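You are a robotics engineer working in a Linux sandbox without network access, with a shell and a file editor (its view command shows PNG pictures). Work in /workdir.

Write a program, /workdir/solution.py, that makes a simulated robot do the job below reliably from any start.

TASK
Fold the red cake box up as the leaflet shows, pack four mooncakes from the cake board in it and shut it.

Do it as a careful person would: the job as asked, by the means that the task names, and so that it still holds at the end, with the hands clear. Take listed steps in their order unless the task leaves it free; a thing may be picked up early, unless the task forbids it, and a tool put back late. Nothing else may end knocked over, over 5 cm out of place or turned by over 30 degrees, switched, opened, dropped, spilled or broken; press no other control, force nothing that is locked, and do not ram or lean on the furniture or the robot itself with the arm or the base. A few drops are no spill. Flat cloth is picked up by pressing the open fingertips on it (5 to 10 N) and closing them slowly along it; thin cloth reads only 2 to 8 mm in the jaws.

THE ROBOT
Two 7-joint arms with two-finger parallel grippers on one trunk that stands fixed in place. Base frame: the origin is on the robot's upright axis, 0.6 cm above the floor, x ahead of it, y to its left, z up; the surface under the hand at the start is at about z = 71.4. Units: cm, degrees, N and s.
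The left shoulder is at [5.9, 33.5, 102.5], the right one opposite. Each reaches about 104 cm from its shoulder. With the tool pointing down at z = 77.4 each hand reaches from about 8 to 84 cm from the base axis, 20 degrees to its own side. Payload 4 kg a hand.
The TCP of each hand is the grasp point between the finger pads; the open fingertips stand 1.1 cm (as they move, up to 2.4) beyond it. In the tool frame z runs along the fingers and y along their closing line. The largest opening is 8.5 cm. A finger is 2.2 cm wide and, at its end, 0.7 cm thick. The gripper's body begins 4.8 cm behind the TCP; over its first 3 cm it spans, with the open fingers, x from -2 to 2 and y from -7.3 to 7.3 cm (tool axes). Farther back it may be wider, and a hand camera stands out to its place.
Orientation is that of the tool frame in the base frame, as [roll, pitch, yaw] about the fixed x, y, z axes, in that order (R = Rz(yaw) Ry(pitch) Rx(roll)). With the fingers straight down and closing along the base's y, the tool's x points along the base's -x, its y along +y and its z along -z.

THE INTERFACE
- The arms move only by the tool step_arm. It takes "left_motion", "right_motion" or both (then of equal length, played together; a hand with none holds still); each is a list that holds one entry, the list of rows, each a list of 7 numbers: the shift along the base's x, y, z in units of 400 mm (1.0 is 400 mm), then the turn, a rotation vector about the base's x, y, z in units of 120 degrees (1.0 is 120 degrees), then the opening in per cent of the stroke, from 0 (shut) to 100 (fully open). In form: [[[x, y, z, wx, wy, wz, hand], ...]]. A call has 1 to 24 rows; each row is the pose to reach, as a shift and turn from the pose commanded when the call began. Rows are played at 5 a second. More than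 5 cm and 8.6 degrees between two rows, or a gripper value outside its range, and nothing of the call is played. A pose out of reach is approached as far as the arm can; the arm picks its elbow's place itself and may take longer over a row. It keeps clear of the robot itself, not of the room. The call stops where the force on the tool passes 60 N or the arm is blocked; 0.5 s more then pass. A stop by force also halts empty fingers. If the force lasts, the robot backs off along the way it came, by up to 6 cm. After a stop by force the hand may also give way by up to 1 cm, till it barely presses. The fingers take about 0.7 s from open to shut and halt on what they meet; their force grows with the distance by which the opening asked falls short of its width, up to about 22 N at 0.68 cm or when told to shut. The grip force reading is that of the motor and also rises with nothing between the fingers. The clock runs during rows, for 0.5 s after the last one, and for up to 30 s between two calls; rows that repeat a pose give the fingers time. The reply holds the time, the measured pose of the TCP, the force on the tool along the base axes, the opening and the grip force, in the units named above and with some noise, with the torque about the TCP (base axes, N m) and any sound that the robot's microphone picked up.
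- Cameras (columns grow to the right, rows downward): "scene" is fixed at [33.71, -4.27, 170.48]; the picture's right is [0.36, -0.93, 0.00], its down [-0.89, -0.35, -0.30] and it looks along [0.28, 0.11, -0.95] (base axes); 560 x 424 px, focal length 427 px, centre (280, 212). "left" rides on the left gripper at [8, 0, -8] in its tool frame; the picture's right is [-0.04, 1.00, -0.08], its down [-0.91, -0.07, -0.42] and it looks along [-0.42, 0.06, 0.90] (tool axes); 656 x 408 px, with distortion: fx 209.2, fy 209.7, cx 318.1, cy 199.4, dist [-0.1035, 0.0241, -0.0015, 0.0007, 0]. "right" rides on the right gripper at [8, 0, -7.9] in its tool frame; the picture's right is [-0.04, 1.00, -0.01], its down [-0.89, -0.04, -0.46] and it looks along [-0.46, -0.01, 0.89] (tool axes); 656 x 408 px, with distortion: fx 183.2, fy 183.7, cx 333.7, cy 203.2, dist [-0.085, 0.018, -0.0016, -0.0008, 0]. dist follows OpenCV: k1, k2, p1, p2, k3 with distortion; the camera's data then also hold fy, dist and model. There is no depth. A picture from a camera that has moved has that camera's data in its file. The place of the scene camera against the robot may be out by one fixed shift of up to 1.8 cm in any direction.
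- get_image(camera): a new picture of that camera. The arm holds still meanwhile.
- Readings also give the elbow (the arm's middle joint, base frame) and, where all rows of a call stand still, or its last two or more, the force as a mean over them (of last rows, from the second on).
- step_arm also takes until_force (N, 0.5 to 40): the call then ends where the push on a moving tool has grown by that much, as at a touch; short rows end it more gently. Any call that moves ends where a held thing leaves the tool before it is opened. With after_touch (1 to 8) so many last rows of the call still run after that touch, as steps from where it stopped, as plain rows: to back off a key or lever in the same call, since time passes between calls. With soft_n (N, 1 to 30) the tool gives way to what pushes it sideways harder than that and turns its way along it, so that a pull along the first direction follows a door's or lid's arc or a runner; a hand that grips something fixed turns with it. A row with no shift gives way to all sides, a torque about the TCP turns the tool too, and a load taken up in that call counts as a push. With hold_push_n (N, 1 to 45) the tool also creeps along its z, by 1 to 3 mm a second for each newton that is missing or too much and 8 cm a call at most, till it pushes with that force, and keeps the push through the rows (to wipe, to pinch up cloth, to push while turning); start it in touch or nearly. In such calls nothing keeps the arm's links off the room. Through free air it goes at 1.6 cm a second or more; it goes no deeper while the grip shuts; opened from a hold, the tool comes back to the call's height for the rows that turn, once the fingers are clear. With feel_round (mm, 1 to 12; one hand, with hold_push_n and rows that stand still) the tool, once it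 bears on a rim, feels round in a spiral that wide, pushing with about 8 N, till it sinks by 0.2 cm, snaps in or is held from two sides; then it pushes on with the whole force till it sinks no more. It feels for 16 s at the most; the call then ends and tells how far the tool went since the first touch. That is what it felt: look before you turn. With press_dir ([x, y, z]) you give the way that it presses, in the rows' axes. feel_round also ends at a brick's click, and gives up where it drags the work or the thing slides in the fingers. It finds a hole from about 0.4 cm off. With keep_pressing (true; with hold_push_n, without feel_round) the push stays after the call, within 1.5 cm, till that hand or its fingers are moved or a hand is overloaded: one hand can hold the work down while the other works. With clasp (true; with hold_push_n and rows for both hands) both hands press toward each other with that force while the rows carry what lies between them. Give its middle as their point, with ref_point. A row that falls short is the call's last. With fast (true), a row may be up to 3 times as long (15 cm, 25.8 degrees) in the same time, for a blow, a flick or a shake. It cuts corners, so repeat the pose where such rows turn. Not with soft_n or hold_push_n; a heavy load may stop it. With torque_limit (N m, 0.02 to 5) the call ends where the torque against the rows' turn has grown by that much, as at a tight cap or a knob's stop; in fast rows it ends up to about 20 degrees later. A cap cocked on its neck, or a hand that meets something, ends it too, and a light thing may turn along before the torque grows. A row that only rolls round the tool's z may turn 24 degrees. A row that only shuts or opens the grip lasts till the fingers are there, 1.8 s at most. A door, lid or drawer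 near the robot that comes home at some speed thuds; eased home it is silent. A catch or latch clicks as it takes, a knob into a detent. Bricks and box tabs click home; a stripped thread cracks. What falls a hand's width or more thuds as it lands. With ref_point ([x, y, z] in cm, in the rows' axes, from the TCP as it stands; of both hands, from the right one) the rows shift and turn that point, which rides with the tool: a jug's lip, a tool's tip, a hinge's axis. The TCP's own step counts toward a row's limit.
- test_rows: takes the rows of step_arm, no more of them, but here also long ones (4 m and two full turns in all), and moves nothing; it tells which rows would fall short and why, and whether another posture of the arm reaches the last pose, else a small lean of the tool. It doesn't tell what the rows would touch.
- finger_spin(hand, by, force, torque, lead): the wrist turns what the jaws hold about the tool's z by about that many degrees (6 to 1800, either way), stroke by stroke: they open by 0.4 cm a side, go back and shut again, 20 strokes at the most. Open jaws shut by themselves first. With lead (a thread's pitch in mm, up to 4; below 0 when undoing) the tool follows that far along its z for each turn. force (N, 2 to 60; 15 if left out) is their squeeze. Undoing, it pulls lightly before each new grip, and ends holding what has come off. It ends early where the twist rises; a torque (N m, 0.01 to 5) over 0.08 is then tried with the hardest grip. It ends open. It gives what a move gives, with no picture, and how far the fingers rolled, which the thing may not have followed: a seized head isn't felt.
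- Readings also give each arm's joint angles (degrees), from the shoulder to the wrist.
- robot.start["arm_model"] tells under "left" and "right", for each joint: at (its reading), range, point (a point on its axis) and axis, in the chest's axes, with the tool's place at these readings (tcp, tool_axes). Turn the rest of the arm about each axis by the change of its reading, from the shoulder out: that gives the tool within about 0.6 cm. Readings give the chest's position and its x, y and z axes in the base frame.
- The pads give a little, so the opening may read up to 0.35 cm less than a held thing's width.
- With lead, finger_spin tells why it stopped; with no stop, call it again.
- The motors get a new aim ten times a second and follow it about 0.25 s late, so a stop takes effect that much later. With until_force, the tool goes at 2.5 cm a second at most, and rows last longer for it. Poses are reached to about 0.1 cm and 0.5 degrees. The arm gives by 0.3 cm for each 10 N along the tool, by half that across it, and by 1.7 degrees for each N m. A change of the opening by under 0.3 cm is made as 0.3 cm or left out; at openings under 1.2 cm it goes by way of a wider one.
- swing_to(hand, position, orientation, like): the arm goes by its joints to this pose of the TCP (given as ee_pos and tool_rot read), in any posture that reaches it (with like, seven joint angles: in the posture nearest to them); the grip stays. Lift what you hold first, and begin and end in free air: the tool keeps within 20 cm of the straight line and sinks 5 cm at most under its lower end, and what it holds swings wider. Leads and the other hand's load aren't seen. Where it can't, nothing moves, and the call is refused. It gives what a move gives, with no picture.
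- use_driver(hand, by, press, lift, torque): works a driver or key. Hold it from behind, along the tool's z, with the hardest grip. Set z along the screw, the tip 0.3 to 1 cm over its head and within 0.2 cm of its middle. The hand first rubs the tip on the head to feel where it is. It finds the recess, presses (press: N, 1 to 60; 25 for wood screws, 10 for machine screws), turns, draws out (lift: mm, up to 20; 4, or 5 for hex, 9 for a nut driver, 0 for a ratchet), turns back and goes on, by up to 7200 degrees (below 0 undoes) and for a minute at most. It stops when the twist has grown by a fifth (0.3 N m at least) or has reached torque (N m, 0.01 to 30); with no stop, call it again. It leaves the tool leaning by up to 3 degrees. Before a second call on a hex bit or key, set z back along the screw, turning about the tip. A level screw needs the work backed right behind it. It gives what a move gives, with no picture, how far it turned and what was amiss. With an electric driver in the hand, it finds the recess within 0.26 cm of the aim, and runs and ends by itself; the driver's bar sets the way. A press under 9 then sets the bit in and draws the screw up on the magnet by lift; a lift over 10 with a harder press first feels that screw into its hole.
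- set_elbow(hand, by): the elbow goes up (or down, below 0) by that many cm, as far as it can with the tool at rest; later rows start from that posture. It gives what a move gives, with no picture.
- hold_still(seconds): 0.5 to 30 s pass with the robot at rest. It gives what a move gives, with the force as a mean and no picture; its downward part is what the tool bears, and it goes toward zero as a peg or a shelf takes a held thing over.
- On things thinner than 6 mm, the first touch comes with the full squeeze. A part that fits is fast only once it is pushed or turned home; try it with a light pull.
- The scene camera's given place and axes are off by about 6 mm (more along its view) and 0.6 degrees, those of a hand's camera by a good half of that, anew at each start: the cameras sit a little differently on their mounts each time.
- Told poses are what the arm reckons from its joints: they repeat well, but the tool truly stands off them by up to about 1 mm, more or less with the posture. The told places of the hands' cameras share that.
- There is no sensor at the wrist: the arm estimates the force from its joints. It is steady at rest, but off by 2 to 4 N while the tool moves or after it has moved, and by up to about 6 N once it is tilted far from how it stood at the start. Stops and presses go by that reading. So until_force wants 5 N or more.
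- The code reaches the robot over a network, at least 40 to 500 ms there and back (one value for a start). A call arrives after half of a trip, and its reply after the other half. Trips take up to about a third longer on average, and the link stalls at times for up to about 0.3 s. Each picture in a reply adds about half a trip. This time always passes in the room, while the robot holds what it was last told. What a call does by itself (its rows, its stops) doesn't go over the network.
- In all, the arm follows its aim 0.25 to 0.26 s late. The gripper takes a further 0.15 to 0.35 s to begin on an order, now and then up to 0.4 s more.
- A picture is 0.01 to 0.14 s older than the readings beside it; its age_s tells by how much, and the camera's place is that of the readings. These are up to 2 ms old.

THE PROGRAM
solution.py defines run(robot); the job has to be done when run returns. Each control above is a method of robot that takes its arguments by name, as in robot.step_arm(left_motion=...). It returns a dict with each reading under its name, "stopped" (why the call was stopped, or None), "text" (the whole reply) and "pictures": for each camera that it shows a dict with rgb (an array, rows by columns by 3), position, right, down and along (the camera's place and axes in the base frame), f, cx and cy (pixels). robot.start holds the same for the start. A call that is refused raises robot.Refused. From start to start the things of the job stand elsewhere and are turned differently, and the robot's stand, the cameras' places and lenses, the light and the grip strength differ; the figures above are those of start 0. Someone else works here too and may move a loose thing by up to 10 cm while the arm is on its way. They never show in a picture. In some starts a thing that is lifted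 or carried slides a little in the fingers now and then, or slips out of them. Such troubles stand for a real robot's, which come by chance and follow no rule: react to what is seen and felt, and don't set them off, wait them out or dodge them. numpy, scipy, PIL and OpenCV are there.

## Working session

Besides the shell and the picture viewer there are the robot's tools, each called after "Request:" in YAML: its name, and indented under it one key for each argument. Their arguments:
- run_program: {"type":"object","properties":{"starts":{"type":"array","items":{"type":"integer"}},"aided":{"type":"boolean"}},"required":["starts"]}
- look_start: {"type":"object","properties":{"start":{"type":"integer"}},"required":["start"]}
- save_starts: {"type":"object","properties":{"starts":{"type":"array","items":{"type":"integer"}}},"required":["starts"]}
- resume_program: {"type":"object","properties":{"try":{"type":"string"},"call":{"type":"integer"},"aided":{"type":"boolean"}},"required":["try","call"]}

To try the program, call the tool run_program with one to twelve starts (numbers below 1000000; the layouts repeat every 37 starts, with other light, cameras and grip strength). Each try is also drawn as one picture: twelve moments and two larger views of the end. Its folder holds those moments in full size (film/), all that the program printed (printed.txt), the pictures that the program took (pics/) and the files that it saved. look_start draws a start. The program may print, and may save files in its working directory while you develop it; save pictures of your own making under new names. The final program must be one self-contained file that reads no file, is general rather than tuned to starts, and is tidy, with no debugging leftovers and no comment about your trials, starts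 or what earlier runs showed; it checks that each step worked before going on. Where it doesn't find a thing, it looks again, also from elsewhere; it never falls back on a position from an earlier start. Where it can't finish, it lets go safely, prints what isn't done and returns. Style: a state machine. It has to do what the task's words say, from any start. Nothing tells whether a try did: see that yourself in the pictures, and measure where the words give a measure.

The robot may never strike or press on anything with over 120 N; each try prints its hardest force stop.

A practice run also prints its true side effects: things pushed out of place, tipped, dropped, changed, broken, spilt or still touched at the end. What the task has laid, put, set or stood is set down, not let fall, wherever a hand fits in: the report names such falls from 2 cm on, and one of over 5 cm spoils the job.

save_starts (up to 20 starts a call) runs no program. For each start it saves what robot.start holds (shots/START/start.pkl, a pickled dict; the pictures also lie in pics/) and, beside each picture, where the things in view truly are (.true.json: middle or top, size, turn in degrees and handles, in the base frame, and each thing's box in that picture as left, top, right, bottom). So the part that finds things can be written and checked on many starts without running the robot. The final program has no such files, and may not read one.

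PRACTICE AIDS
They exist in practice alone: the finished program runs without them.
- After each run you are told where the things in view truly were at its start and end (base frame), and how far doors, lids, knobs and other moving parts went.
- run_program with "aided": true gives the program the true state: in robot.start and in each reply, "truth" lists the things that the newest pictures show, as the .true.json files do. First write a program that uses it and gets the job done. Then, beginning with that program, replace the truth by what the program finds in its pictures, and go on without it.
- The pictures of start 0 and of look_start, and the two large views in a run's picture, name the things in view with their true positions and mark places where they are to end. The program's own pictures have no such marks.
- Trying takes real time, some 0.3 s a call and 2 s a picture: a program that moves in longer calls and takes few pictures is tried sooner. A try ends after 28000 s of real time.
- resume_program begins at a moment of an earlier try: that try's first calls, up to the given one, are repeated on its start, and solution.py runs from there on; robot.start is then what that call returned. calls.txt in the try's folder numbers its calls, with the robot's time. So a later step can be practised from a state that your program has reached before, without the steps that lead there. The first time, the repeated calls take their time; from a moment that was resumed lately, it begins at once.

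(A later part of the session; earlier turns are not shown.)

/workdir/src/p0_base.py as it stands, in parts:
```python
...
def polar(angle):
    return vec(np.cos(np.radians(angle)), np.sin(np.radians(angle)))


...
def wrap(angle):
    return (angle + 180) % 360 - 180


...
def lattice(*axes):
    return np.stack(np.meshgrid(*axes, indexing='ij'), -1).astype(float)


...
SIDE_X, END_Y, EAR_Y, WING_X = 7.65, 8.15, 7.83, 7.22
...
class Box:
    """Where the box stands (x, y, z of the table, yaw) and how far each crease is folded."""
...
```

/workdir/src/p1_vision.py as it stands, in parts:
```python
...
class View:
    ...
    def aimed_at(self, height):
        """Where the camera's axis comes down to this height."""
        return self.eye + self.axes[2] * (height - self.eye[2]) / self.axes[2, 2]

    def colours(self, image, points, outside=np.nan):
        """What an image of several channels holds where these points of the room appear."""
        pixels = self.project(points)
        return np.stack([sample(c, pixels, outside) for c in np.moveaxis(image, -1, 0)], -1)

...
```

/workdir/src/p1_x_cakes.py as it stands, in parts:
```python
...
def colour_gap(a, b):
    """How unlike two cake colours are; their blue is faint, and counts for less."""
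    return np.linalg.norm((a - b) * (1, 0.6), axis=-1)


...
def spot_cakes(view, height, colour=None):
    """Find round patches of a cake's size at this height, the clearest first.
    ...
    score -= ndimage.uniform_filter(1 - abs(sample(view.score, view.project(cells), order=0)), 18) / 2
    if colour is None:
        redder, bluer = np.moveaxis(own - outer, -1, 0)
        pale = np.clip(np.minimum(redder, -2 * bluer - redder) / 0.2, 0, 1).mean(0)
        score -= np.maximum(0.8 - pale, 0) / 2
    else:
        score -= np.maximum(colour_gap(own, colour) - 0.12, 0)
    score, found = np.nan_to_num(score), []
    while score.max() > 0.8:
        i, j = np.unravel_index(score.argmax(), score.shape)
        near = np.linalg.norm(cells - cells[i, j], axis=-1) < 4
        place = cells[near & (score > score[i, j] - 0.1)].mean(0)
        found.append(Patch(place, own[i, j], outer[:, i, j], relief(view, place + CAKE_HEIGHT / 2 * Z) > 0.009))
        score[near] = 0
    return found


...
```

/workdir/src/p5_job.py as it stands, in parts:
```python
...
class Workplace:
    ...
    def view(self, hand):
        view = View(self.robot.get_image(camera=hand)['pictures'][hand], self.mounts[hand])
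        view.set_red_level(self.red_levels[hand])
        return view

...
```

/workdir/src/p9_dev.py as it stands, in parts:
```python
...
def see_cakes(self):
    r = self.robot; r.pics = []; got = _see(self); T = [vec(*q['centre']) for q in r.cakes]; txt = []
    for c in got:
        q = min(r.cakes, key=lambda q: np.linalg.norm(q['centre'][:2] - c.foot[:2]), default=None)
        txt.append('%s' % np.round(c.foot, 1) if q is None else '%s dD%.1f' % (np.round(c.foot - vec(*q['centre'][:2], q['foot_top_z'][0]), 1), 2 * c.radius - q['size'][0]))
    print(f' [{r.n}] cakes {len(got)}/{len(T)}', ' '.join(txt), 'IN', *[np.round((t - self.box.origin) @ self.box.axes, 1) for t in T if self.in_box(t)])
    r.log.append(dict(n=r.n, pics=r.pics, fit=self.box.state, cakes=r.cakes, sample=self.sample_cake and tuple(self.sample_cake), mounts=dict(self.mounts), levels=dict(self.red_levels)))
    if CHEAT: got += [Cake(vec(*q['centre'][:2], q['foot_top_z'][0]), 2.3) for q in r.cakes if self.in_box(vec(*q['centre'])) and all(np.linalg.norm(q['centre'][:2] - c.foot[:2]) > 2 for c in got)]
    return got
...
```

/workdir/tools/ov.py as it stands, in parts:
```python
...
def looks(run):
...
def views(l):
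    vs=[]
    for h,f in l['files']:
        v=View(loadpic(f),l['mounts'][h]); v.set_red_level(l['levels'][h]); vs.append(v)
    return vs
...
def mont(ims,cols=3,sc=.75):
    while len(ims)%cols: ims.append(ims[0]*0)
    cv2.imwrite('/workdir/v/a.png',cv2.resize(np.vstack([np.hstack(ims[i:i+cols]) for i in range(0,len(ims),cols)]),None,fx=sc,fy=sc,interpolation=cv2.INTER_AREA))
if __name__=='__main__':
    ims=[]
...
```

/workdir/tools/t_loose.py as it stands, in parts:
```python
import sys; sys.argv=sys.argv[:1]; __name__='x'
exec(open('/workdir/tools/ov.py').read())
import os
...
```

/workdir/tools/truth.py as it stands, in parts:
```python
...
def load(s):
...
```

```bash
cd /workdir && sed -n '/=== 11/,/=== 13/p' runs/082_start107/printed.txt | sed 's/ # q.*//' | grep -v "\] r \[" | cut -c1-130; python3 - <<'EOF'
import pickle
for r in '082_start107','062_start12','062_start11','071_start43':
    L=pickle.load(open(f'/workdir/runs/{r}/looks.pkl','rb'))
    import re; S=dict((int(a),int(b)) for a,b in re.findall(r'=== (\d+) .*after call (\d+)',open(f'/workdir/runs/{r}/printed.txt').read()))
    print(r,S[11],S[12],S[13],[(l['n'],l['ang'].get('left back ear'),l['ang'].get('left side'), None if l['pose'] is None else (round(l['fit']['x']-l['pose'][0],1).item(),round(l['fit']['y']-l['pose'][1],1).item())) for l in L if S[11]<=l['n']<=S[13]])
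EOF
```

```text
=== 11 fold the front wall up (after call 194)
      .[196] l [-1.2  1.7 12. ] give [0.01 0.12 0.04] gap 0.0 73.3
 [197] look r [ 49.5   9.4 -88.4] err [-0.28  0.11] 0.3 ag [0.89]  
      .[198] l [-1.2  1.7  1. ] give [-0.04  0.1  -0.04] gap 0.0 73.4
      .[199] l [-1.2  1.7  0.3] give [-0.05  0.11  1.79] gap 0.0 73.2
 [200] look r [ 49.5   9.4 -88.4] err [-0.3   0.09] 0.3 ag [0.87]  
      .[205] l [-1.2  1.7  0.3] give [-0.01  1.01  1.81] gap 0.0 72.8
      .[207] l [-1.2  1.8  0.3] give [0.   0.21 1.8 ] gap 0.0 73.6
      .[216] l [-1.3  1.6  0.9] give [-0.07  0.05 -0.  ] gap 0.0 73.4
      .[217] l [-1.2  1.7 12. ] give [-0.05  0.09  0.02] gap 0.0 73.5
      .[218] l [-20.1  -0.3  17. ] give [-0.07  0.1  -0.  ] gap 0.0 73.5
 [221] look lr [ 50.4   9.1 -88.6] err [-0.05  0.29] 0.3 ag [0.88 0.76 0.97 0.67] fr=46/49 in=47/44 
=== 12 roll the inner wall in (after call 221)
      .[223] l [-1.2  1.7 12. ] give [0.01 0.06 0.01] gap 0.0 73.7
 [224] look r [ 50.9   9.3 -88.3] err [-0.17  0.79] 0.6 ag [0.83 0.83]  
      .[225] l [-1.2  1.6  0.9] give [-0.04  0.05 -0.07] gap 0.0 73.2
      .[226] l [-1.1  1.8  0.3] give [0.05 0.16 1.83] gap 0.0 73.3
 [227] look r [ 51.    9.2 -88. ] err [-0.07  0.86] 0.9 ag [0.79 0.79] LBE=91/79 
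   [233] !! stopped in row 4 (right hand): the held thing left the tool; the commanded pose is now the measured one
      .[241] l [-1.3  1.6  0.7] give [ 0.03  0.02 -0.16] gap 0.0 73.8
      .[242] l [-1.2  1.5 11.8] give [ 0.09 -0.02 -0.24] gap 0.0 74.0
      .[243] l [-4.7 -7.7  5.7] give [ 0.   -0.03 -0.26] gap 0.0 74.0
      .[244] l [-4.6 -7.7  6. ] give [ 0.12  0.   -0.02] gap 0.0 73.6
      .[245] l [-4.6 -7.4  5.1] give [ 0.09 -0.17  0.82] gap 0.0 74.3
   [246] !! heard: click, click
      .[246] l [-4.6 -7.2  4.9] give [ 0.07 -0.04  1.43] gap 0.0 73.4
      .[247] l [-4.6 -7.2  4.8] give [ 0.07 -0.04  1.66] gap 0.0 73.6
      .[250] l [-4.7 -7.1  5.6] give [-0.01  0.07  0.05] gap 0.0 73.4
      .[251] l [-4.7 -7.2 12. ] give [0.05 0.01 0.02] gap 0.0 73.0
      .[253] l [-19.9  -0.2  17. ] give [0.1  0.06 0.03] gap 0.0 74.1
 [256] look lr [ 51.    9.  -88.4] err [-0.08  0.16] -0.3 ag [0.93 0.84] fr=87/89 ri=87/92 in=93/87 LBE=91/77 
=== 13 make room for the lid (after call 256)
082_start107 194 221 256 [(194, 90.5, 89.7, (0.0, 0.0)), (197, 90.5, 89.7, (0.1, 0.3)), (200, 90.5, 88.9, (0.1, 0.3)), (221, 90.4, 88.6, (0.3, 0.1)), (224, 90.4, 88.6, (0.8, 0.2)), (227, 79.3, 90.5, (0.9, 0.1)), (256, 77.2, 90.9, (0.2, 0.1))]Traceback (most recent call last):
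  File "<stdin>", line 5, in <module>
KeyError: 13
```

```bash
cd /workdir && cat > /tmp/errs.py <<'EOF'
import pickle,glob,sys,re,numpy as np
exec(''.join(open(f).read() for f in sorted(glob.glob('/workdir/src/p[0-8]_*.py'))))
np.set_printoptions(precision=2,suppress=True,linewidth=200)
R=[]
for d in sorted(sum((glob.glob(f'/workdir/runs/{r}_*') for r in sys.argv[1:]),[])):
    try: L=[l for l in pickle.load(open(d+'/looks.pkl','rb')) if 'pose' in l]
    except Exception: continue
    S=[(int(b),int(a)) for a,b in re.findall(r'=== (\d+) .*after call (\d+)',open(d+'/printed.txt').read())]
    k=9
    for l in L:
        st=[s for n,s in S if n<l['n']][-1]; P=lambda s:np.array([s['x'],s['y'],s['yaw']])
        if len(l['pics'])==2: two=P(l['fit']); tp=l['pose']; k=0; continue
        k+=1
        if k<=2 and l['pose'] is not None and tp is not None and st!=19:
            f=lambda p:[np.hypot(*(p-l['pose'])[:2]),abs(wrap(p[2]-l['pose'][2]))]
            R.append([k,st,*f(two),*f(P(l['fit'])),*f((2*two+P(l['fit']))/3),*f(tp),np.hypot(*(two-P(l['fit']))[:2])])
R=np.array(R)
for k in 1,2:
    r=R[(R[:,0]==k)&(R[:,10]<1.2)]; print('look',k,len(r),' cols: two(xy,yaw) one mix truemove')
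    for q in 50,90,99,100: print(q,np.percentile(r[:,2:10],q,axis=0))
print('true moves',R[R[:,8]>.35][:,[0,1,8,9]].tolist().__repr__()[:0],*np.round(R[R[:,8]>.35][:,[0,1,8,9]],1))
EOF
python3 /tmp/errs.py 082 071 062
```

```text
look 1 448  cols: two(xy,yaw) one mix truemove
50 [0.12 0.16 0.16 0.2  0.12 0.17 0.   0.01]
90 [0.23 0.43 0.3  0.51 0.23 0.41 0.02 0.12]
99 [0.36 0.74 0.42 0.92 0.33 0.66 0.02 0.2 ]
100 [0.41 0.88 0.81 1.48 0.46 0.81 0.04 0.3 ]
look 2 304  cols: two(xy,yaw) one mix truemove
50 [0.18 0.15 0.16 0.2  0.16 0.15 0.03 0.05]
90 [0.5  0.4  0.3  0.45 0.38 0.41 0.42 0.21]
99 [0.67 0.64 0.42 0.99 0.49 0.56 0.59 0.42]
100 [0.71 0.78 0.86 1.18 0.54 0.65 0.62 0.78]
true moves  [2.  3.  0.6 0. ] [2.  3.  0.5 0.2] [2.  8.  0.5 0. ] [2.  9.  0.6 0. ] [ 2.  12.   0.5  0.2] [ 2.  12.   0.4  0.1] [ 2.  12.   0.4  0. ] [ 2.  12.   0.5  0. ] [ 2.  12.   0.4  0. ] [2.  5.  0.4 0.4] [2.  6.  0.5 0.2] [2.  7.  0.4 0. ] [2.  8.  0.5 0.2] [2.  9.  0.5 0.1] [ 2.  12.   0.4  0.2] [ 2.  12.   0.4  0.1] [ 2.  14.   0.4  0.2] [2.  3.  0.4 0.3] [2.  8.  0.4 0. ] [2.  9.  0.5 0.2] [2.  5.  0.6 0.2] [2.  8.  0.5 0.2] [2.  9.  0.6 0. ] [ 2.  11.   0.4  0.2] [ 2.  12.   0.4  0.3] [2.  3.  0.5 0.3] [2.  5.  0.5 0.2] [2.  8.  0.5 0.2] [2.  9.  0.5 0.2] [2.  5.  0.4 0.2] [2.  6.  0.5 0. ] [2.  8.  0.5 0.2] [2.  9.  0.6 0. ] [2.  8.  0.4 0.2] [2.  9.  0.4 0.2] [2.  5.  0.5 0. ] [2.  8.  0.5 0. ] [2.  9.  0.5 0.2] [2.  8.  0.5 0.2] [2.  9.  0.4 0.2] [2.  6.  0.4 0. ] [2.  8.  0.6 0.2] [2.  9.  0.6 0.2]
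```

```bash
cd /workdir && python3 - <<'EOF'
s=open('/tmp/errs.py').read()
s=s.replace("        k+=1\n","        k+=1\n        if k==1: bias=(P(l['fit'])-two)*2/3\n").replace("f((2*two+P(l['fit']))/3)","f(P(l['fit'])-bias)").split("print('true moves'")[0]
open('/tmp/errs2.py','w').write(s)
EOF
python3 /tmp/errs2.py 082 071 062; grep -n "self.approach(\|self.look(" src/p[5-7]*.py | cut -c1-150; sed -n '/=== 19/,$p' runs/082_start101/printed.txt | grep -B7 "cake has gone" | sed 's/ # q.*//' | cut -c1-210;  sed -n '/=== 19/,$p' runs/082_start85/printed.txt | grep -B12 "not between" | sed 's/ # q.*//' | cut -c1-150
```

```text
look 1 448  cols: two(xy,yaw) one mix truemove
50 [0.12 0.16 0.16 0.2  0.12 0.17 0.   0.01]
90 [0.23 0.43 0.3  0.51 0.23 0.41 0.02 0.12]
99 [0.36 0.74 0.42 0.92 0.33 0.66 0.02 0.2 ]
100 [0.41 0.88 0.81 1.48 0.46 0.81 0.04 0.3 ]
look 2 304  cols: two(xy,yaw) one mix truemove
50 [0.18 0.15 0.16 0.2  0.12 0.15 0.03 0.05]
90 [0.5  0.4  0.3  0.45 0.23 0.41 0.42 0.21]
99 [0.67 0.64 0.42 0.99 0.33 0.62 0.59 0.42]
100 [0.71 0.78 0.86 1.18 0.53 0.71 0.62 0.78]
src/p5_job.py:63:        self.look(LEFT, RIGHT, folds=self.in_work)
src/p5_job.py:94:            if np.all(abs(self.look(OTHER[hand]).pose - before) < (1.5, 1.5, 5)):
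src/p5_job.py:104:        self.approach(hand, lambda: above(12 - spot[2]))
src/p5_job.py:108:        return self.look(OTHER[hand])
src/p5_job.py:164:        start = self.look(LEFT).pose
src/p5_job.py:202:        require(np.linalg.norm(self.look(LEFT).origin - tip) < 6, 'the box has been moved')
src/p5_job.py:217:            self.look(hand)
src/p6_lid.py:26:        self.approach(RIGHT, lambda: pinch(11, 3))
src/p6_lid.py:30:        box = self.look(LEFT)
src/p6_lid.py:63:        box = self.approach(hand, lambda: at(7, 9))
src/p7_pack.py:48:        box = self.look(LEFT)
src/p7_pack.py:146:            before = self.look(LEFT).origin
src/p7_pack.py:150:            require(np.linalg.norm(self.look(LEFT).origin - before) < 1.5, 'the box has been moved')
 [547] cakes 3/3 [ 0.1 -0.1 -0. ] dD-0.1 [ 0.  0. -0.] dD0.1 [-0.  0. -0.] dD0.0 IN [-3.3  3.6  1.7] [3.  3.6 1.7] [-3.4 -2.8  1.7]
      .[548] r [29.7 14.8 22.1] give [-0.09  0.07  0.12] gap 0.0 35.1
 [549] cakes 3/4 [ 0.1  0.5 -0. ] dD-0.2 [ 0.1  0.6 -0. ] dD-0.7 [-0.1 -0.1 -0.1] dD-0.5 IN [-3.3  3.6  1.7] [3.  3.6 1.7] [-3.4 -2.8  1.7]
      .[550] r [38.1  5.1 11.1] give [-0.1   0.02  0.05] gap 8.46 0.1
 [551] cakes 1/4 [-0.1 -0.1 -0.1] dD-0.5 IN [-3.3  3.6  1.7] [3.  3.6 1.7] [-3.4 -2.8  1.7]
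      .[552] r [38.3  5.1  5.6] give [-0.07  0.03  0.07] gap 6.47 0.0
 [553] cakes 0/4  IN [-3.3  3.6  1.7] [3.  3.6 1.7] [-3.4 -2.8  1.7]
Setback at "pack the cakes": the cake has gone
      .[543] r [31.7 12.7  2.1] give [-0.01  0.03  0.09] gap 5.0 0.1
   sq2 0.0 0.1 
      .[546] r [31.7 12.7  2.1] give [-0.01  0.03  0.09] gap 5.0 0.0
   sq2 0.0 0.0 
      .[549] r [31.7 12.7  2.1] give [-0.02  0.03  0.1 ] gap 4.91 0.7
   sq2 0.6 
   sq5 0.9 0.5 0.1 0.4 0.5 
      .[556] r [31.7 12.7  2.1] give [-0.01  0.03  0.09] gap 4.91 0.7
   sq2 0.1 0.4 
   sq5 0.8 1.0 0.9 0.5 0.3 
      .[564] r [31.7 12.8  4.5] give [-0.03  0.08  0.08] gap 4.91 0.1
   sq8 0.1 0.0 0.0 0.1 0.1 0.2 0.1 0.0 
Setback at "pack the cakes": the cake is not between the fingers
```

```bash
cd /workdir && sed -n '142,312p' src/p5_job.py; cat > /tmp/low.py <<'EOF'
import sys; A=sys.argv[1:]; sys.argv=['x']; exec(open('/workdir/tools/ov.py').read().split("if __name__")[0])
src=open('/workdir/src/p1_x_cakes.py').read()
exec(src.replace('score.max() > 0.8','score.max() > 0.55').replace('own[i, j], outer[:, i, j], relief','own[i, j], score[i, j], relief').replace(' > 0.009',''))
ims=[]
for d in sorted(glob.glob(f'/workdir/runs/{A[0]}_*')):
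    r=d[14:]; out=[]
    for l in looks(r):
        if 'cakes' in l and l['pics'][0][2][2]-l['fit']['z']<19:
            v=views(l)[0]; P=spot_cakes(v,l['fit']['z']+2.5,l['sample'][1]); tip=v.eye+v.told[1].T@(np.array([[-0.04,1,-0.01],[-0.89,-0.04,-0.46],[-0.46,-0.01,0.89]])@[-8,0,12.5])
            p=min(P,key=lambda p:np.linalg.norm(p.place-tip)); out.append('%.2f'%p.surroundings)
            if p.surroundings<.84 and len(ims)<4: ims.append(v.rgb[:,:,::-1].astype(np.uint8))
    print(r,*out)
mont(ims,2,.6)
EOF
python3 /tmp/low.py 082
```

```text
    def slide_box(self, *needs):
        """Slide the box with the left hand to where the coming work can best be done."""
        arms = self.arms
        for _ in range(TRIES):
            goal = self.table.best_pose(needs, arms.shoulders)
            now, best = self.table.awkwardness([self.box.pose, goal], needs[0], arms.shoulders)
            if now < best + 2:
                return
            self.park(RIGHT)
            self.drag(goal)
        raise Setback('the box does not follow the hand')

    def drag(self, goal):
        """Pinch a side wall and lead the box by it along a free route."""
        arms = self.arms
        x = -SIDE_X if self.box['left side'] > 60 else SIDE_X

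        def over(pose, height, gap=0):
            box = self.box.moved_to(pose)
            return Pose(box.point(x, 0, height), upright(-box.ey), gap)

        self.stand_by(LEFT)
        start = self.look(LEFT).pose
        arms.travel(LEFT, over(start, 10, 3.5), over(start, 1.6, 3.5), step=2)
        arms.move(LEFT, over(start, 1.6), dwell=4)
        require(0.05 < arms.opening(LEFT) < 0.6, 'the wall is not between the fingers')
        route = self.table.route(start, goal)
        arms.move(LEFT, *(over(pose, 1.8) for pose in (start, *route)), step=1.2, dwell=1)
        arms.move(LEFT, over(goal, 1.6), over(goal, 1.6, 3.5), dwell=3)
        self.lift_off(LEFT)
        self.box = self.box.moved_to(goal)
        self.inspect()


class Survey(Workplace):
    """The states that find the blank and the table and measure how the cameras sit."""

    LOOKOUTS = ((48, 16), (56, 28), (54, 2))

    def find_box(self):
        self.untangle()
        for x, y in self.LOOKOUTS:
            self.arms.travel(LEFT, Pose(vec(x, y, TABLE_GUESS + 30), upright(-X)))
            view = self.view(LEFT)
            box = find_blank(view, TABLE_GUESS)
            if view.agreement(box) > 0.8:
                self.box, self.red_levels[LEFT] = box, view.red_level
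                return
        raise Setback('the flat box is nowhere in sight')

    def feel_table(self):
        """Take the table's height from a touch on the box's floor."""
        arms = self.arms
        spot = Pose(self.box.point(0, 0, CARD), upright(-X))
        arms.travel(LEFT, spot.shifted(10 * Z), spot.shifted(3 * Z))
        touched = arms.move(LEFT, spot.shifted(-2.5 * Z), step=0.25, until_force=8)
        tip = arms.measured(LEFT).tip
        arms.travel(LEFT, spot.shifted(20 * Z))
        require(touched, 'the table is not where it seemed')
        self.box = self.box.changed({'z': tip[2] - CARD})
        require(np.linalg.norm(self.look(LEFT).origin - tip) < 6, 'the box has been moved')

    def calibrate(self, hand, azimuths):
        """Fit the camera's mount to pictures of the flat blank, taken with the hand turned about."""
        views = []
        for azimuth, (y, height) in zip(azimuths, ((0, 14), (7, 27), (12, 17))):
            spot = self.box.point(0, y, height)
            self.arms.travel(hand, self.arms.reaching(hand, spot, upright(heading(azimuth))))
            views.append(self.view(hand))
        self.red_levels[hand] = np.median([learn_red_level(view, self.box) for view in views])
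        for view in views:
            view.set_red_level(self.red_levels[hand])
        box, mount = refine(views, self.box, POSE_DOUBT, np.zeros(6))
        if min(view.agreement(box) for view in views) < 0.8:
            self.stand_by(hand)
            self.look(hand)
            raise Setback('the box has been moved')
        self.box, self.mounts[hand] = box, mount
        return views

    def map_table(self):
        self.park(RIGHT)
        views = self.calibrate(LEFT, (180, 340, 260))
        self.park(LEFT)
        views += [self.view(LEFT), *self.calibrate(RIGHT, (20, 100, 180))]
        self.table = TableMap(views, self.box)
        self.stand_by(RIGHT)


class Tray(Workplace):
    """The states that fold the tray: the leaflet's pictures 2 to 5.

    A crease springs back to about two thirds of its fold, so each is folded well past its end.
    """

    def prise_up(self, hand, hinge, outward, width, rotation, top, pull):
        """Raise a panel that lies flat: press on its cut edge and carry that up by friction."""
        arms, holder = self.arms, OTHER[hand]
        side = -np.sign(rotation[:, 0] @ outward)

        def at(u, z):
            return arms.reaching(hand, hinge + u * outward + z * Z, rotation, side)

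        def corner():
            return arms.measured(hand).tip - FINGER_HALF * outward - hinge

        arms.travel(hand, at(width + 0.8, 9), at(width + 0.8, 1), step=3)
        arms.move(hand, at(width + 0.8, -0.25), step=0.5)
        hinge = hinge + corner()[2] * Z
        arms.move(hand, at(width + 0.8, -0.1), at(width, -0.1), step=0.5)
        pinned = arms.aim[holder]
        arms.move_both({hand: at(width - 1.7, -0.1), holder: pinned.shifted(pull * outward)}, 5)
        pivot = vec(corner() @ outward - width, CARD / 2)

        def arc(angle):
            push = min(angle / 4, 4) * polar(angle + 90) - np.interp(angle, [30, 50], [21, 16]) * polar(angle)
            return at(*(pivot + width * polar(angle) - CARD / 2 * polar(angle + 90) + push * (0.08, 0.05)))

        arms.move(hand, *map(arc, range(0, top + 1, 4)), step=0.5, dwell=4)
        arms.move_both({hand: at(width + 1, width * polar(top)[1]), holder: pinned}, 5)
        arms.move(hand, at(width + 1.2, 0.3), step=1)

    def fold_first_side(self):
        """Fold the side that is the easier to get at as the blank lies."""
        box, table, shoulders = self.box, self.table, self.arms.shoulders

        def difficulty(option):
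            side, away = option
            worker, holder = box.origin + 14 * self.outward(side), box.origin + 14 * away
            stretch = [np.linalg.norm((p - shoulders[h])[:2]) - REACH for h, p in ((LEFT, worker), (RIGHT, holder))]
            wanting = [*stretch, 1 - table.depth(worker[:2]), 4 - table.room(worker[None, :2])[0]]
            return (np.maximum(wanting, 0) ** 2).sum() + (holder - worker)[1] / 2 + 12 * away @ self.outward(side)

        side, away = min(((side, turn(Z, swing) @ -self.outward(side))
                          for side in OTHER for swing in range(-40, 41, 10)), key=difficulty)
        self.fold_side(side, LEFT, away)

    def fold_second_side(self):
        side = min(OTHER, key=lambda s: self.box[s + ' side'])
        self.fold_side(side, side, -self.outward(side))

    def fold_side(self, side, hand, away):
        arms, name = self.arms, side + ' side'
        self.in_work = {name: range(0, 91, 10), side + ' front ear': (-25, 0), side + ' back ear': (-25, 0)}
        box = self.hold_floor(OTHER[hand], (0, 0), away)
        outward = self.outward(side)
        hinge = box.origin + SIDE_X * outward

        def at(u, z, lean=0):
            return arms.reaching(hand, hinge + u * outward + z * Z, leaning(upright(-outward), outward, lean), 1)

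        def arc(angle):
            return at(*behind_panel(3.6, angle), np.interp(angle, [50, 95], [0, 20]))

        if box[name] < 12:
            self.prise_up(hand, hinge, outward, 4.35, upright(-outward), 48, 0.5)
        else:
            arms.travel(hand, at(5.6, 9), at(5.6, 0.4), step=2)
        arms.move(hand, at(4, 0.3), *map(arc, np.linspace(15, 162, 24)), step=0.7)
        arms.wait(4)
        arms.move(hand, *map(arc, (125, 100, 80, 65)), at(7, 9), step=1.5)
        self.lift_off(OTHER[hand])
        require(self.inspect({name: 90})[name] > 72, f'the {name} is not up')

    def fold_ear(self, hand, end):
        arms, name, wall = self.arms, f'{hand} {end} ear', hand + ' side'
        sign = 1 if end == 'back' else -1
        self.in_work = {name: range(-30, 91, 15), wall: range(60, 91, 10)}
        box = self.hold_floor(OTHER[hand], (0, -4 * sign), -self.outward(hand))

        def at(u, v, z):
082_start100 0.98 0.97 0.97 0.98
082_start101 1.00 0.81 0.96 0.78 0.80
082_start104 0.99 1.00 1.00 1.00
082_start107
082_start108 0.97 0.99 0.98 0.99
082_start82 0.98 0.97 0.98 0.97
082_start85 0.99 1.00 1.00 0.94 0.96
082_start86 0.96 0.98 0.93 0.97
082_start97 0.93 0.97 0.94 0.85 0.95
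082_start98 0.94 0.92 0.93 0.95
```

View /workdir/v/a.png

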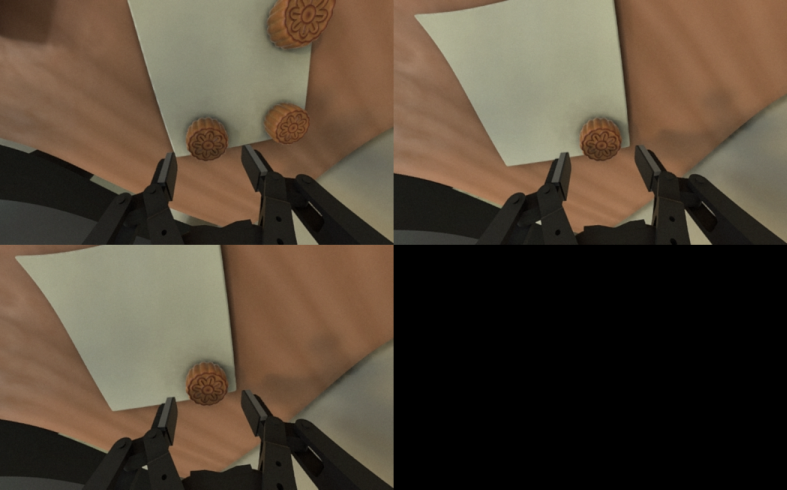

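```bash
cd /workdir && cat > /tmp/sc.py <<'EOF'
import sys; sys.argv=['x']; exec(open('/workdir/tools/ov.py').read().split("if __name__")[0])
from multiprocessing import Pool
src=open('/workdir/src/p1_x_cakes.py').read()
exec(src.replace('score.max() > 0.8','score.max() > 0.3').replace('own[i, j], outer[:, i, j], relief','own[i, j], (score[i, j],outer[:,i,j],inner[:,i,j]), relief').replace(' > 0.009',''))
D=[]
for d in sorted(glob.glob('/workdir/runs/082_*')+glob.glob('/workdir/runs/071_*')):
    if d[-2:] in('59','56'): continue
    D+=[dict(l,run=d[14:]) for l in looks(d[14:]) if 'cakes' in l and l['sample']][::2]
def f(k):
    l=D[k]; v=views(l)[0]; h=l['fit']['z']+2.5; out=[]
    C=np.array([q['centre'] for q in l['cakes']]).reshape(-1,3)
    if not len(C): return []
    Cp=v.eye+(C-v.eye)*((h-v.eye[2])/(C[:,2]-v.eye[2]))[:,None]; b=Box(**l['fit'])
    for p in spot_cakes(v,h,l['sample'][1]):
        s,outer,inner=p.surroundings
        out.append(dict(k=k,run=l['run'],s=s,t=p.patterned*100,d=np.linalg.norm(Cp-p.place,axis=1).min(),own=p.colour,outer=outer,inner=inner,dc=colour_gap(p.colour,l['sample'][1]),inb=np.all(abs((p.place-b.origin)@b.axes[:,:2])<SIDE_X)))
    return out
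if __name__=='__main__':
    with Pool(2) as P: R=sum(P.map(f,range(len(D))),[])
    pickle.dump(R,open('/workdir/dev/cands2.pkl','wb')); print(len(D),len(R))
EOF
time python3 /tmp/sc.py; cat > /tmp/sc2.py <<'EOF'
import pickle,numpy as np
R=pickle.load(open('/workdir/dev/cands2.pkl','rb')); B=[.3,.4,.5,.6,.7,.8,.9,1.01]; print(B)
for n,c in (('true',lambda r:r['d']<2 and r['t']>.9),('false',lambda r:r['d']>3 and r['t']>.9)):
    for lim in 9,.2,.15,.1:
        print(n,lim,np.histogram([r['s'] for r in R if c(r) and r['dc']<lim],B)[0], 'in box',np.histogram([r['s'] for r in R if c(r) and r['dc']<lim and r['inb']],B)[0],'t>1.5',np.histogram([r['s'] for r in R if c(r) and r['dc']<lim and r['t']>1.5],B)[0])
o={}
for r in R:
    if r['d']<2 and not r['inb']: o.setdefault(r['run'][9:],[]).extend(np.linalg.norm(r['outer']-r['own'],axis=1))
print({k:round(float(np.nanpercentile(v,10)),2) for k,v in o.items()})
EOF
python3 /tmp/sc2.py
```

```text
164 3743
[0.3, 0.4, 0.5, 0.6, 0.7, 0.8, 0.9, 1.01]
true 9 [  4   3   5   7  30  56 379] in box [  0   2   1   1  11  13 136] t>1.5 [  4   3   5   4  30  54 374]
true 0.2 [  1   2   4   7  29  55 379] in box [  0   1   0   1  10  13 136] t>1.5 [  1   2   4   4  29  53 374]
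true 0.15 [  1   0   2   6  27  55 377] in box [  0   0   0   0   8  13 134] t>1.5 [  1   0   2   3  27  53 372]
true 0.1 [  0   0   2   6  22  48 359] in box [  0   0   0   0   3  10 121] t>1.5 [  0   0   2   3  22  46 354]
false 9 [811 742 579 312  21   0   0] in box [28 32 26 13  0  0  0] t>1.5 [597 589 457 248  18   0   0]
false 0.2 [191  83 198 281  21   0   0] in box [ 0  3  6 10  0  0  0] t>1.5 [126  64 146 218  18   0   0]
false 0.15 [114  21  72 176  17   0   0] in box [0 2 3 7 0 0 0] t>1.5 [ 78  17  56 133  14   0   0]
false 0.1 [58  7 12 48  3  0  0] in box [0 1 1 0 0 0 0] t>1.5 [37  6 11 38  3  0  0]
{'43': 0.53, '45': 0.21, '5': 0.31, '50': 0.4, '51': 0.31, '52': 0.33, '54': 0.54, '55': 0.31, '57': 0.4, '58': 0.45, '100': 0.43, '101': 0.17, '104': 0.35, '108': 0.68, '82': 0.51, '85': 0.26, '86': 0.28, '97': 0.21, '98': 0.76}
real	0m12.154s
user	0m17.409s
sys	0m1.835s
```

```bash
cd /workdir && sed -i "s/out.append(dict(k=k,/span=np.arange(-4,4.01,.125); out.append(dict(crop=v.colours(v.rgb,lattice(span,span,[1.3])[:,:,0]+p.place,0),place=p.place,dist=np.linalg.norm(p.place-v.eye),k=k,/" /tmp/sc.py && python3 /tmp/sc.py && cat > /tmp/sc3.py <<'EOF'
import sys; sys.argv=['x']; exec(open('/workdir/tools/ov.py').read().split("if __name__")[0])
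R=pickle.load(open('/workdir/dev/cands2.pkl','rb'))
def tile(r):
    im=cv2.resize(np.clip(r['crop'][:,:,::-1]*1.2,0,255).astype(np.uint8),(80,80)); cv2.putText(im,'%.2f %.1f %.0f'%(r['s'],r['t'],r['dist']),(1,10),0,.36,(255,255,0)); return im
F=sorted([r for r in R if r['d']>3 and r['t']>.9 and r['dc']<.15 and r['s']>.45],key=lambda r:-r['s']); T=sorted([r for r in R if r['d']<2 and r['dc']<.15],key=lambda r:r['s'])
mont([tile(r) for r in F[::len(F)//32][:32]+T[:32]],16,1)
EOF
python3 /tmp/sc3.py
```

```text
164 3743
```

View /workdir/v/a.png

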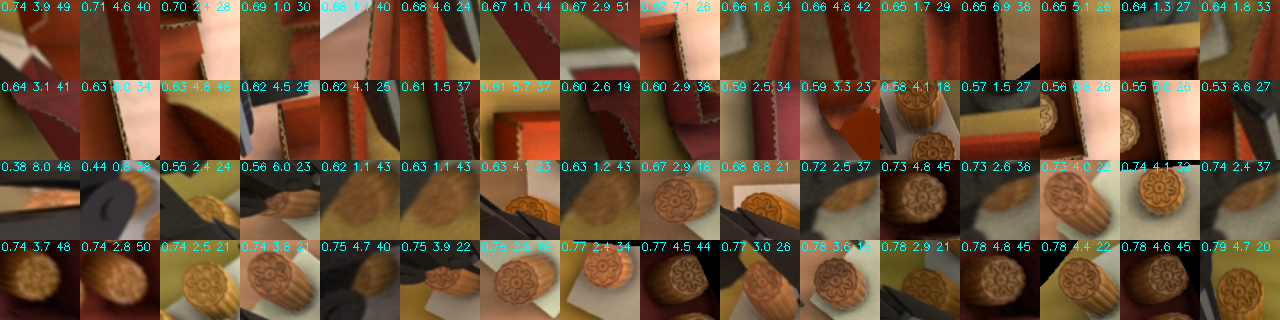

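```bash
cd /workdir && cat > /tmp/sc4.py <<'EOF'
import sys; sys.argv=['x']; exec(open('/workdir/tools/ov.py').read().split("if __name__")[0])
R=pickle.load(open('/workdir/dev/cands2.pkl','rb')); R=[r for r in R if r['dc']<.3]
span=np.arange(-4,4.01,.125); rr=np.hypot(*np.meshgrid(span,span)); DIRS=polar(np.arange(0,180,15))
for r in R:
    L=np.log(r['crop'].sum(-1)+18); b=ndimage.gaussian_filter(L,1)-ndimage.gaussian_filter(L,2.5)
    g=np.stack(np.gradient(b),-1)[rr<1.5]@DIRS
    r['m']=np.median(abs(g),0).min()*100
F=[r for r in R if r['d']>4]; T=[r for r in R if r['d']<2]
B=[0,.1,.2,.3,.4,.5,.6,.7,.8,1,1.5,9]; print(B)
for a,b in (0,24),(24,32),(32,38),(38,99):
  for n,L in ('T',T),('F',F): print(a,n,np.histogram([r['m'] for r in L if a<=r['dist']<b],B)[0])
def tile(r):
    im=cv2.resize(np.clip(r['crop'][:,:,::-1]*1.2,0,255).astype(np.uint8),(80,80)); cv2.putText(im,'%.2f %.2f %.0f'%(r['s'],r['m'],r['dist']),(1,10),0,.33,(255,255,0)); return im
mont([tile(r) for r in sorted(F,key=lambda r:-r['m'])[:32]+sorted(T,key=lambda r:r['m'])[:32]],16,1)
EOF
python3 /tmp/sc4.py
```

```text
[0, 0.1, 0.2, 0.3, 0.4, 0.5, 0.6, 0.7, 0.8, 1, 1.5, 9]
0 T [  0   0   1   0   0   0   0   0   1  22 105]
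0 F [ 2 44 38 36 14 15  6  5  8  8  2]
24 T [  0   0   0   2   0   0   0   1   4  37 117]
24 F [ 14  65 115  86 104  73  34  31  36  40   7]
32 T [ 0  0  0  1  1  2  3  8  2 27 50]
32 F [ 3 47 71 88 68 69 35 30 25 29  5]
38 T [ 0  0  0  5  3  1  3  3  6 14 71]
38 F [ 54 135 236 236 108  68  57  34  36  24   4]
```

View /workdir/v/a.png

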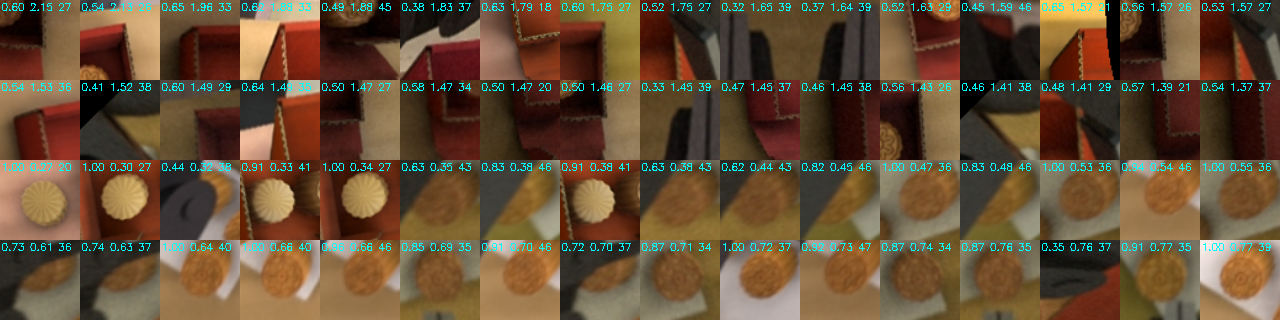

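```bash
cd /workdir && cat > /tmp/sc5.py <<'EOF'
import sys; sys.argv=['x']; exec(open('/workdir/tools/ov.py').read().split("if __name__")[0])
from multiprocessing import Pool
D=[]
for d in sorted(glob.glob('/workdir/runs/082_*')+glob.glob('/workdir/runs/071_*')):
    if d[-2:] in('59','56'): continue
    D+=[dict(l,run=d[14:]) for l in looks(d[14:]) if 'cakes' in l and l['sample']][::2]
def tops(view, middle, colour):
    span = np.arange(-36, 36, 0.4 / 3)
    rgb = view.colours(view.rgb, lattice(span, span, [0])[:, :, 0] + middle, 0).astype(np.float32)
    light = np.log(rgb.sum(-1) + 18)
    detail = cv2.GaussianBlur(light, (0, 0), 1) - cv2.GaussianBlur(light, (0, 0), 2.5)
    slopes = np.stack(np.gradient(detail), -1) @ polar(np.arange(0, 180, 30))
    busy = ndimage.gaussian_filter(abs(slopes), (3, 3, 0)).min(-1)
    chroma = view.colours(view.chroma, lattice(span, span, [0])[:, :, 0] + middle, 9)
    like = np.clip(2 - colour_gap(ndimage.gaussian_filter(chroma,(2,2,0)), colour) / 0.15, 0, 1)
    disc = cv2.getStructuringElement(cv2.MORPH_ELLIPSE, (31, 31))
    return [cv2.filter2D(like * np.clip(busy / t - 1, 0, 1), -1, disc / disc.sum()) for t in (.003,.004,.005)], rgb, span
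def f(k):
    l=D[k]; v=views(l)[0]; h=l['fit']['z']+3.8; out=[]
    C=np.array([[*q['centre'][:2],q['foot_top_z'][1]] for q in l['cakes']]).reshape(-1,3)
    if not len(C): return []
    Cp=v.eye+(C-v.eye)*((h-v.eye[2])/(C[:,2]-v.eye[2]))[:,None]; mid=v.aimed_at(h)
    S,rgb,span=tops(v,mid,l['sample'][1]); cells=lattice(span,span,[0])[:,:,0]+mid
    dist=np.linalg.norm(cells[:,:,None]-Cp,axis=-1)
    for m,s in enumerate(S):
        for c in range(len(C)+1):
            w=s*(dist[:,:,c]<2 if c<len(C) else dist.min(-1)>4.5); i,j=np.unravel_index(w.argmax(),w.shape)
            out.append(dict(m=m,true=c<len(C),s=w.max(),d=dist[i,j].min(),dist=np.linalg.norm((Cp[c] if c<len(C) else cells[i,j])-v.eye),crop=np.pad(rgb,((30,30),(30,30),(0,0)))[i:i+61,j:j+61].copy(),run=l['run']))
    return out
if __name__=='__main__':
    with Pool(2) as P: R=sum(P.map(f,range(len(D))),[])
    B=[0,.3,.4,.5,.6,.7,.8,.9,1.01]; print(B)
    for m in range(3):
        print(m,'T<24',np.histogram([r['s'] for r in R if r['m']==m and r['true'] and r['dist']<24],B)[0],'T<34',np.histogram([r['s'] for r in R if r['m']==m and r['true'] and 24<r['dist']<34],B)[0],'F',np.histogram([r['s'] for r in R if r['m']==m and not r['true']],B)[0])
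    def tile(r):
        im=cv2.resize(np.clip(r['crop'][:,:,::-1]*1.2,0,255).astype(np.uint8),(80,80)); cv2.putText(im,'%.2f %s %.0f'%(r['s'],r['run'][9:],r['dist']),(1,10),0,.33,(255,255,0)); return im
    mont([tile(r) for r in sorted([r for r in R if r['m']==1 and not r['true']],key=lambda r:-r['s'])[:16]+sorted([r for r in R if r['m']==1 and r['true'] and r['dist']<30],key=lambda r:r['s'])[:32:2]],16,1)
EOF
time python3 /tmp/sc5.py
```

```text
[0, 0.3, 0.4, 0.5, 0.6, 0.7, 0.8, 0.9, 1.01]
0 T<24 [  7   0   2   3   3   3   6 133] T<34 [ 55   1   0   0   1   0   8 194] F [71 26 26 14  9 13  3  2]
1 T<24 [  7   0   2   3   4   2   7 132] T<34 [ 55   1   0   0   1   3   5 194] F [82 36 18 17  7  4  0  0]
2 T<24 [  7   0   2   4   3   3   6 132] T<34 [ 55   1   0   0   2   5  11 185] F [95 37 19  7  6  0  0  0]
real	0m24.454s
user	0m44.575s
sys	0m1.796s
```

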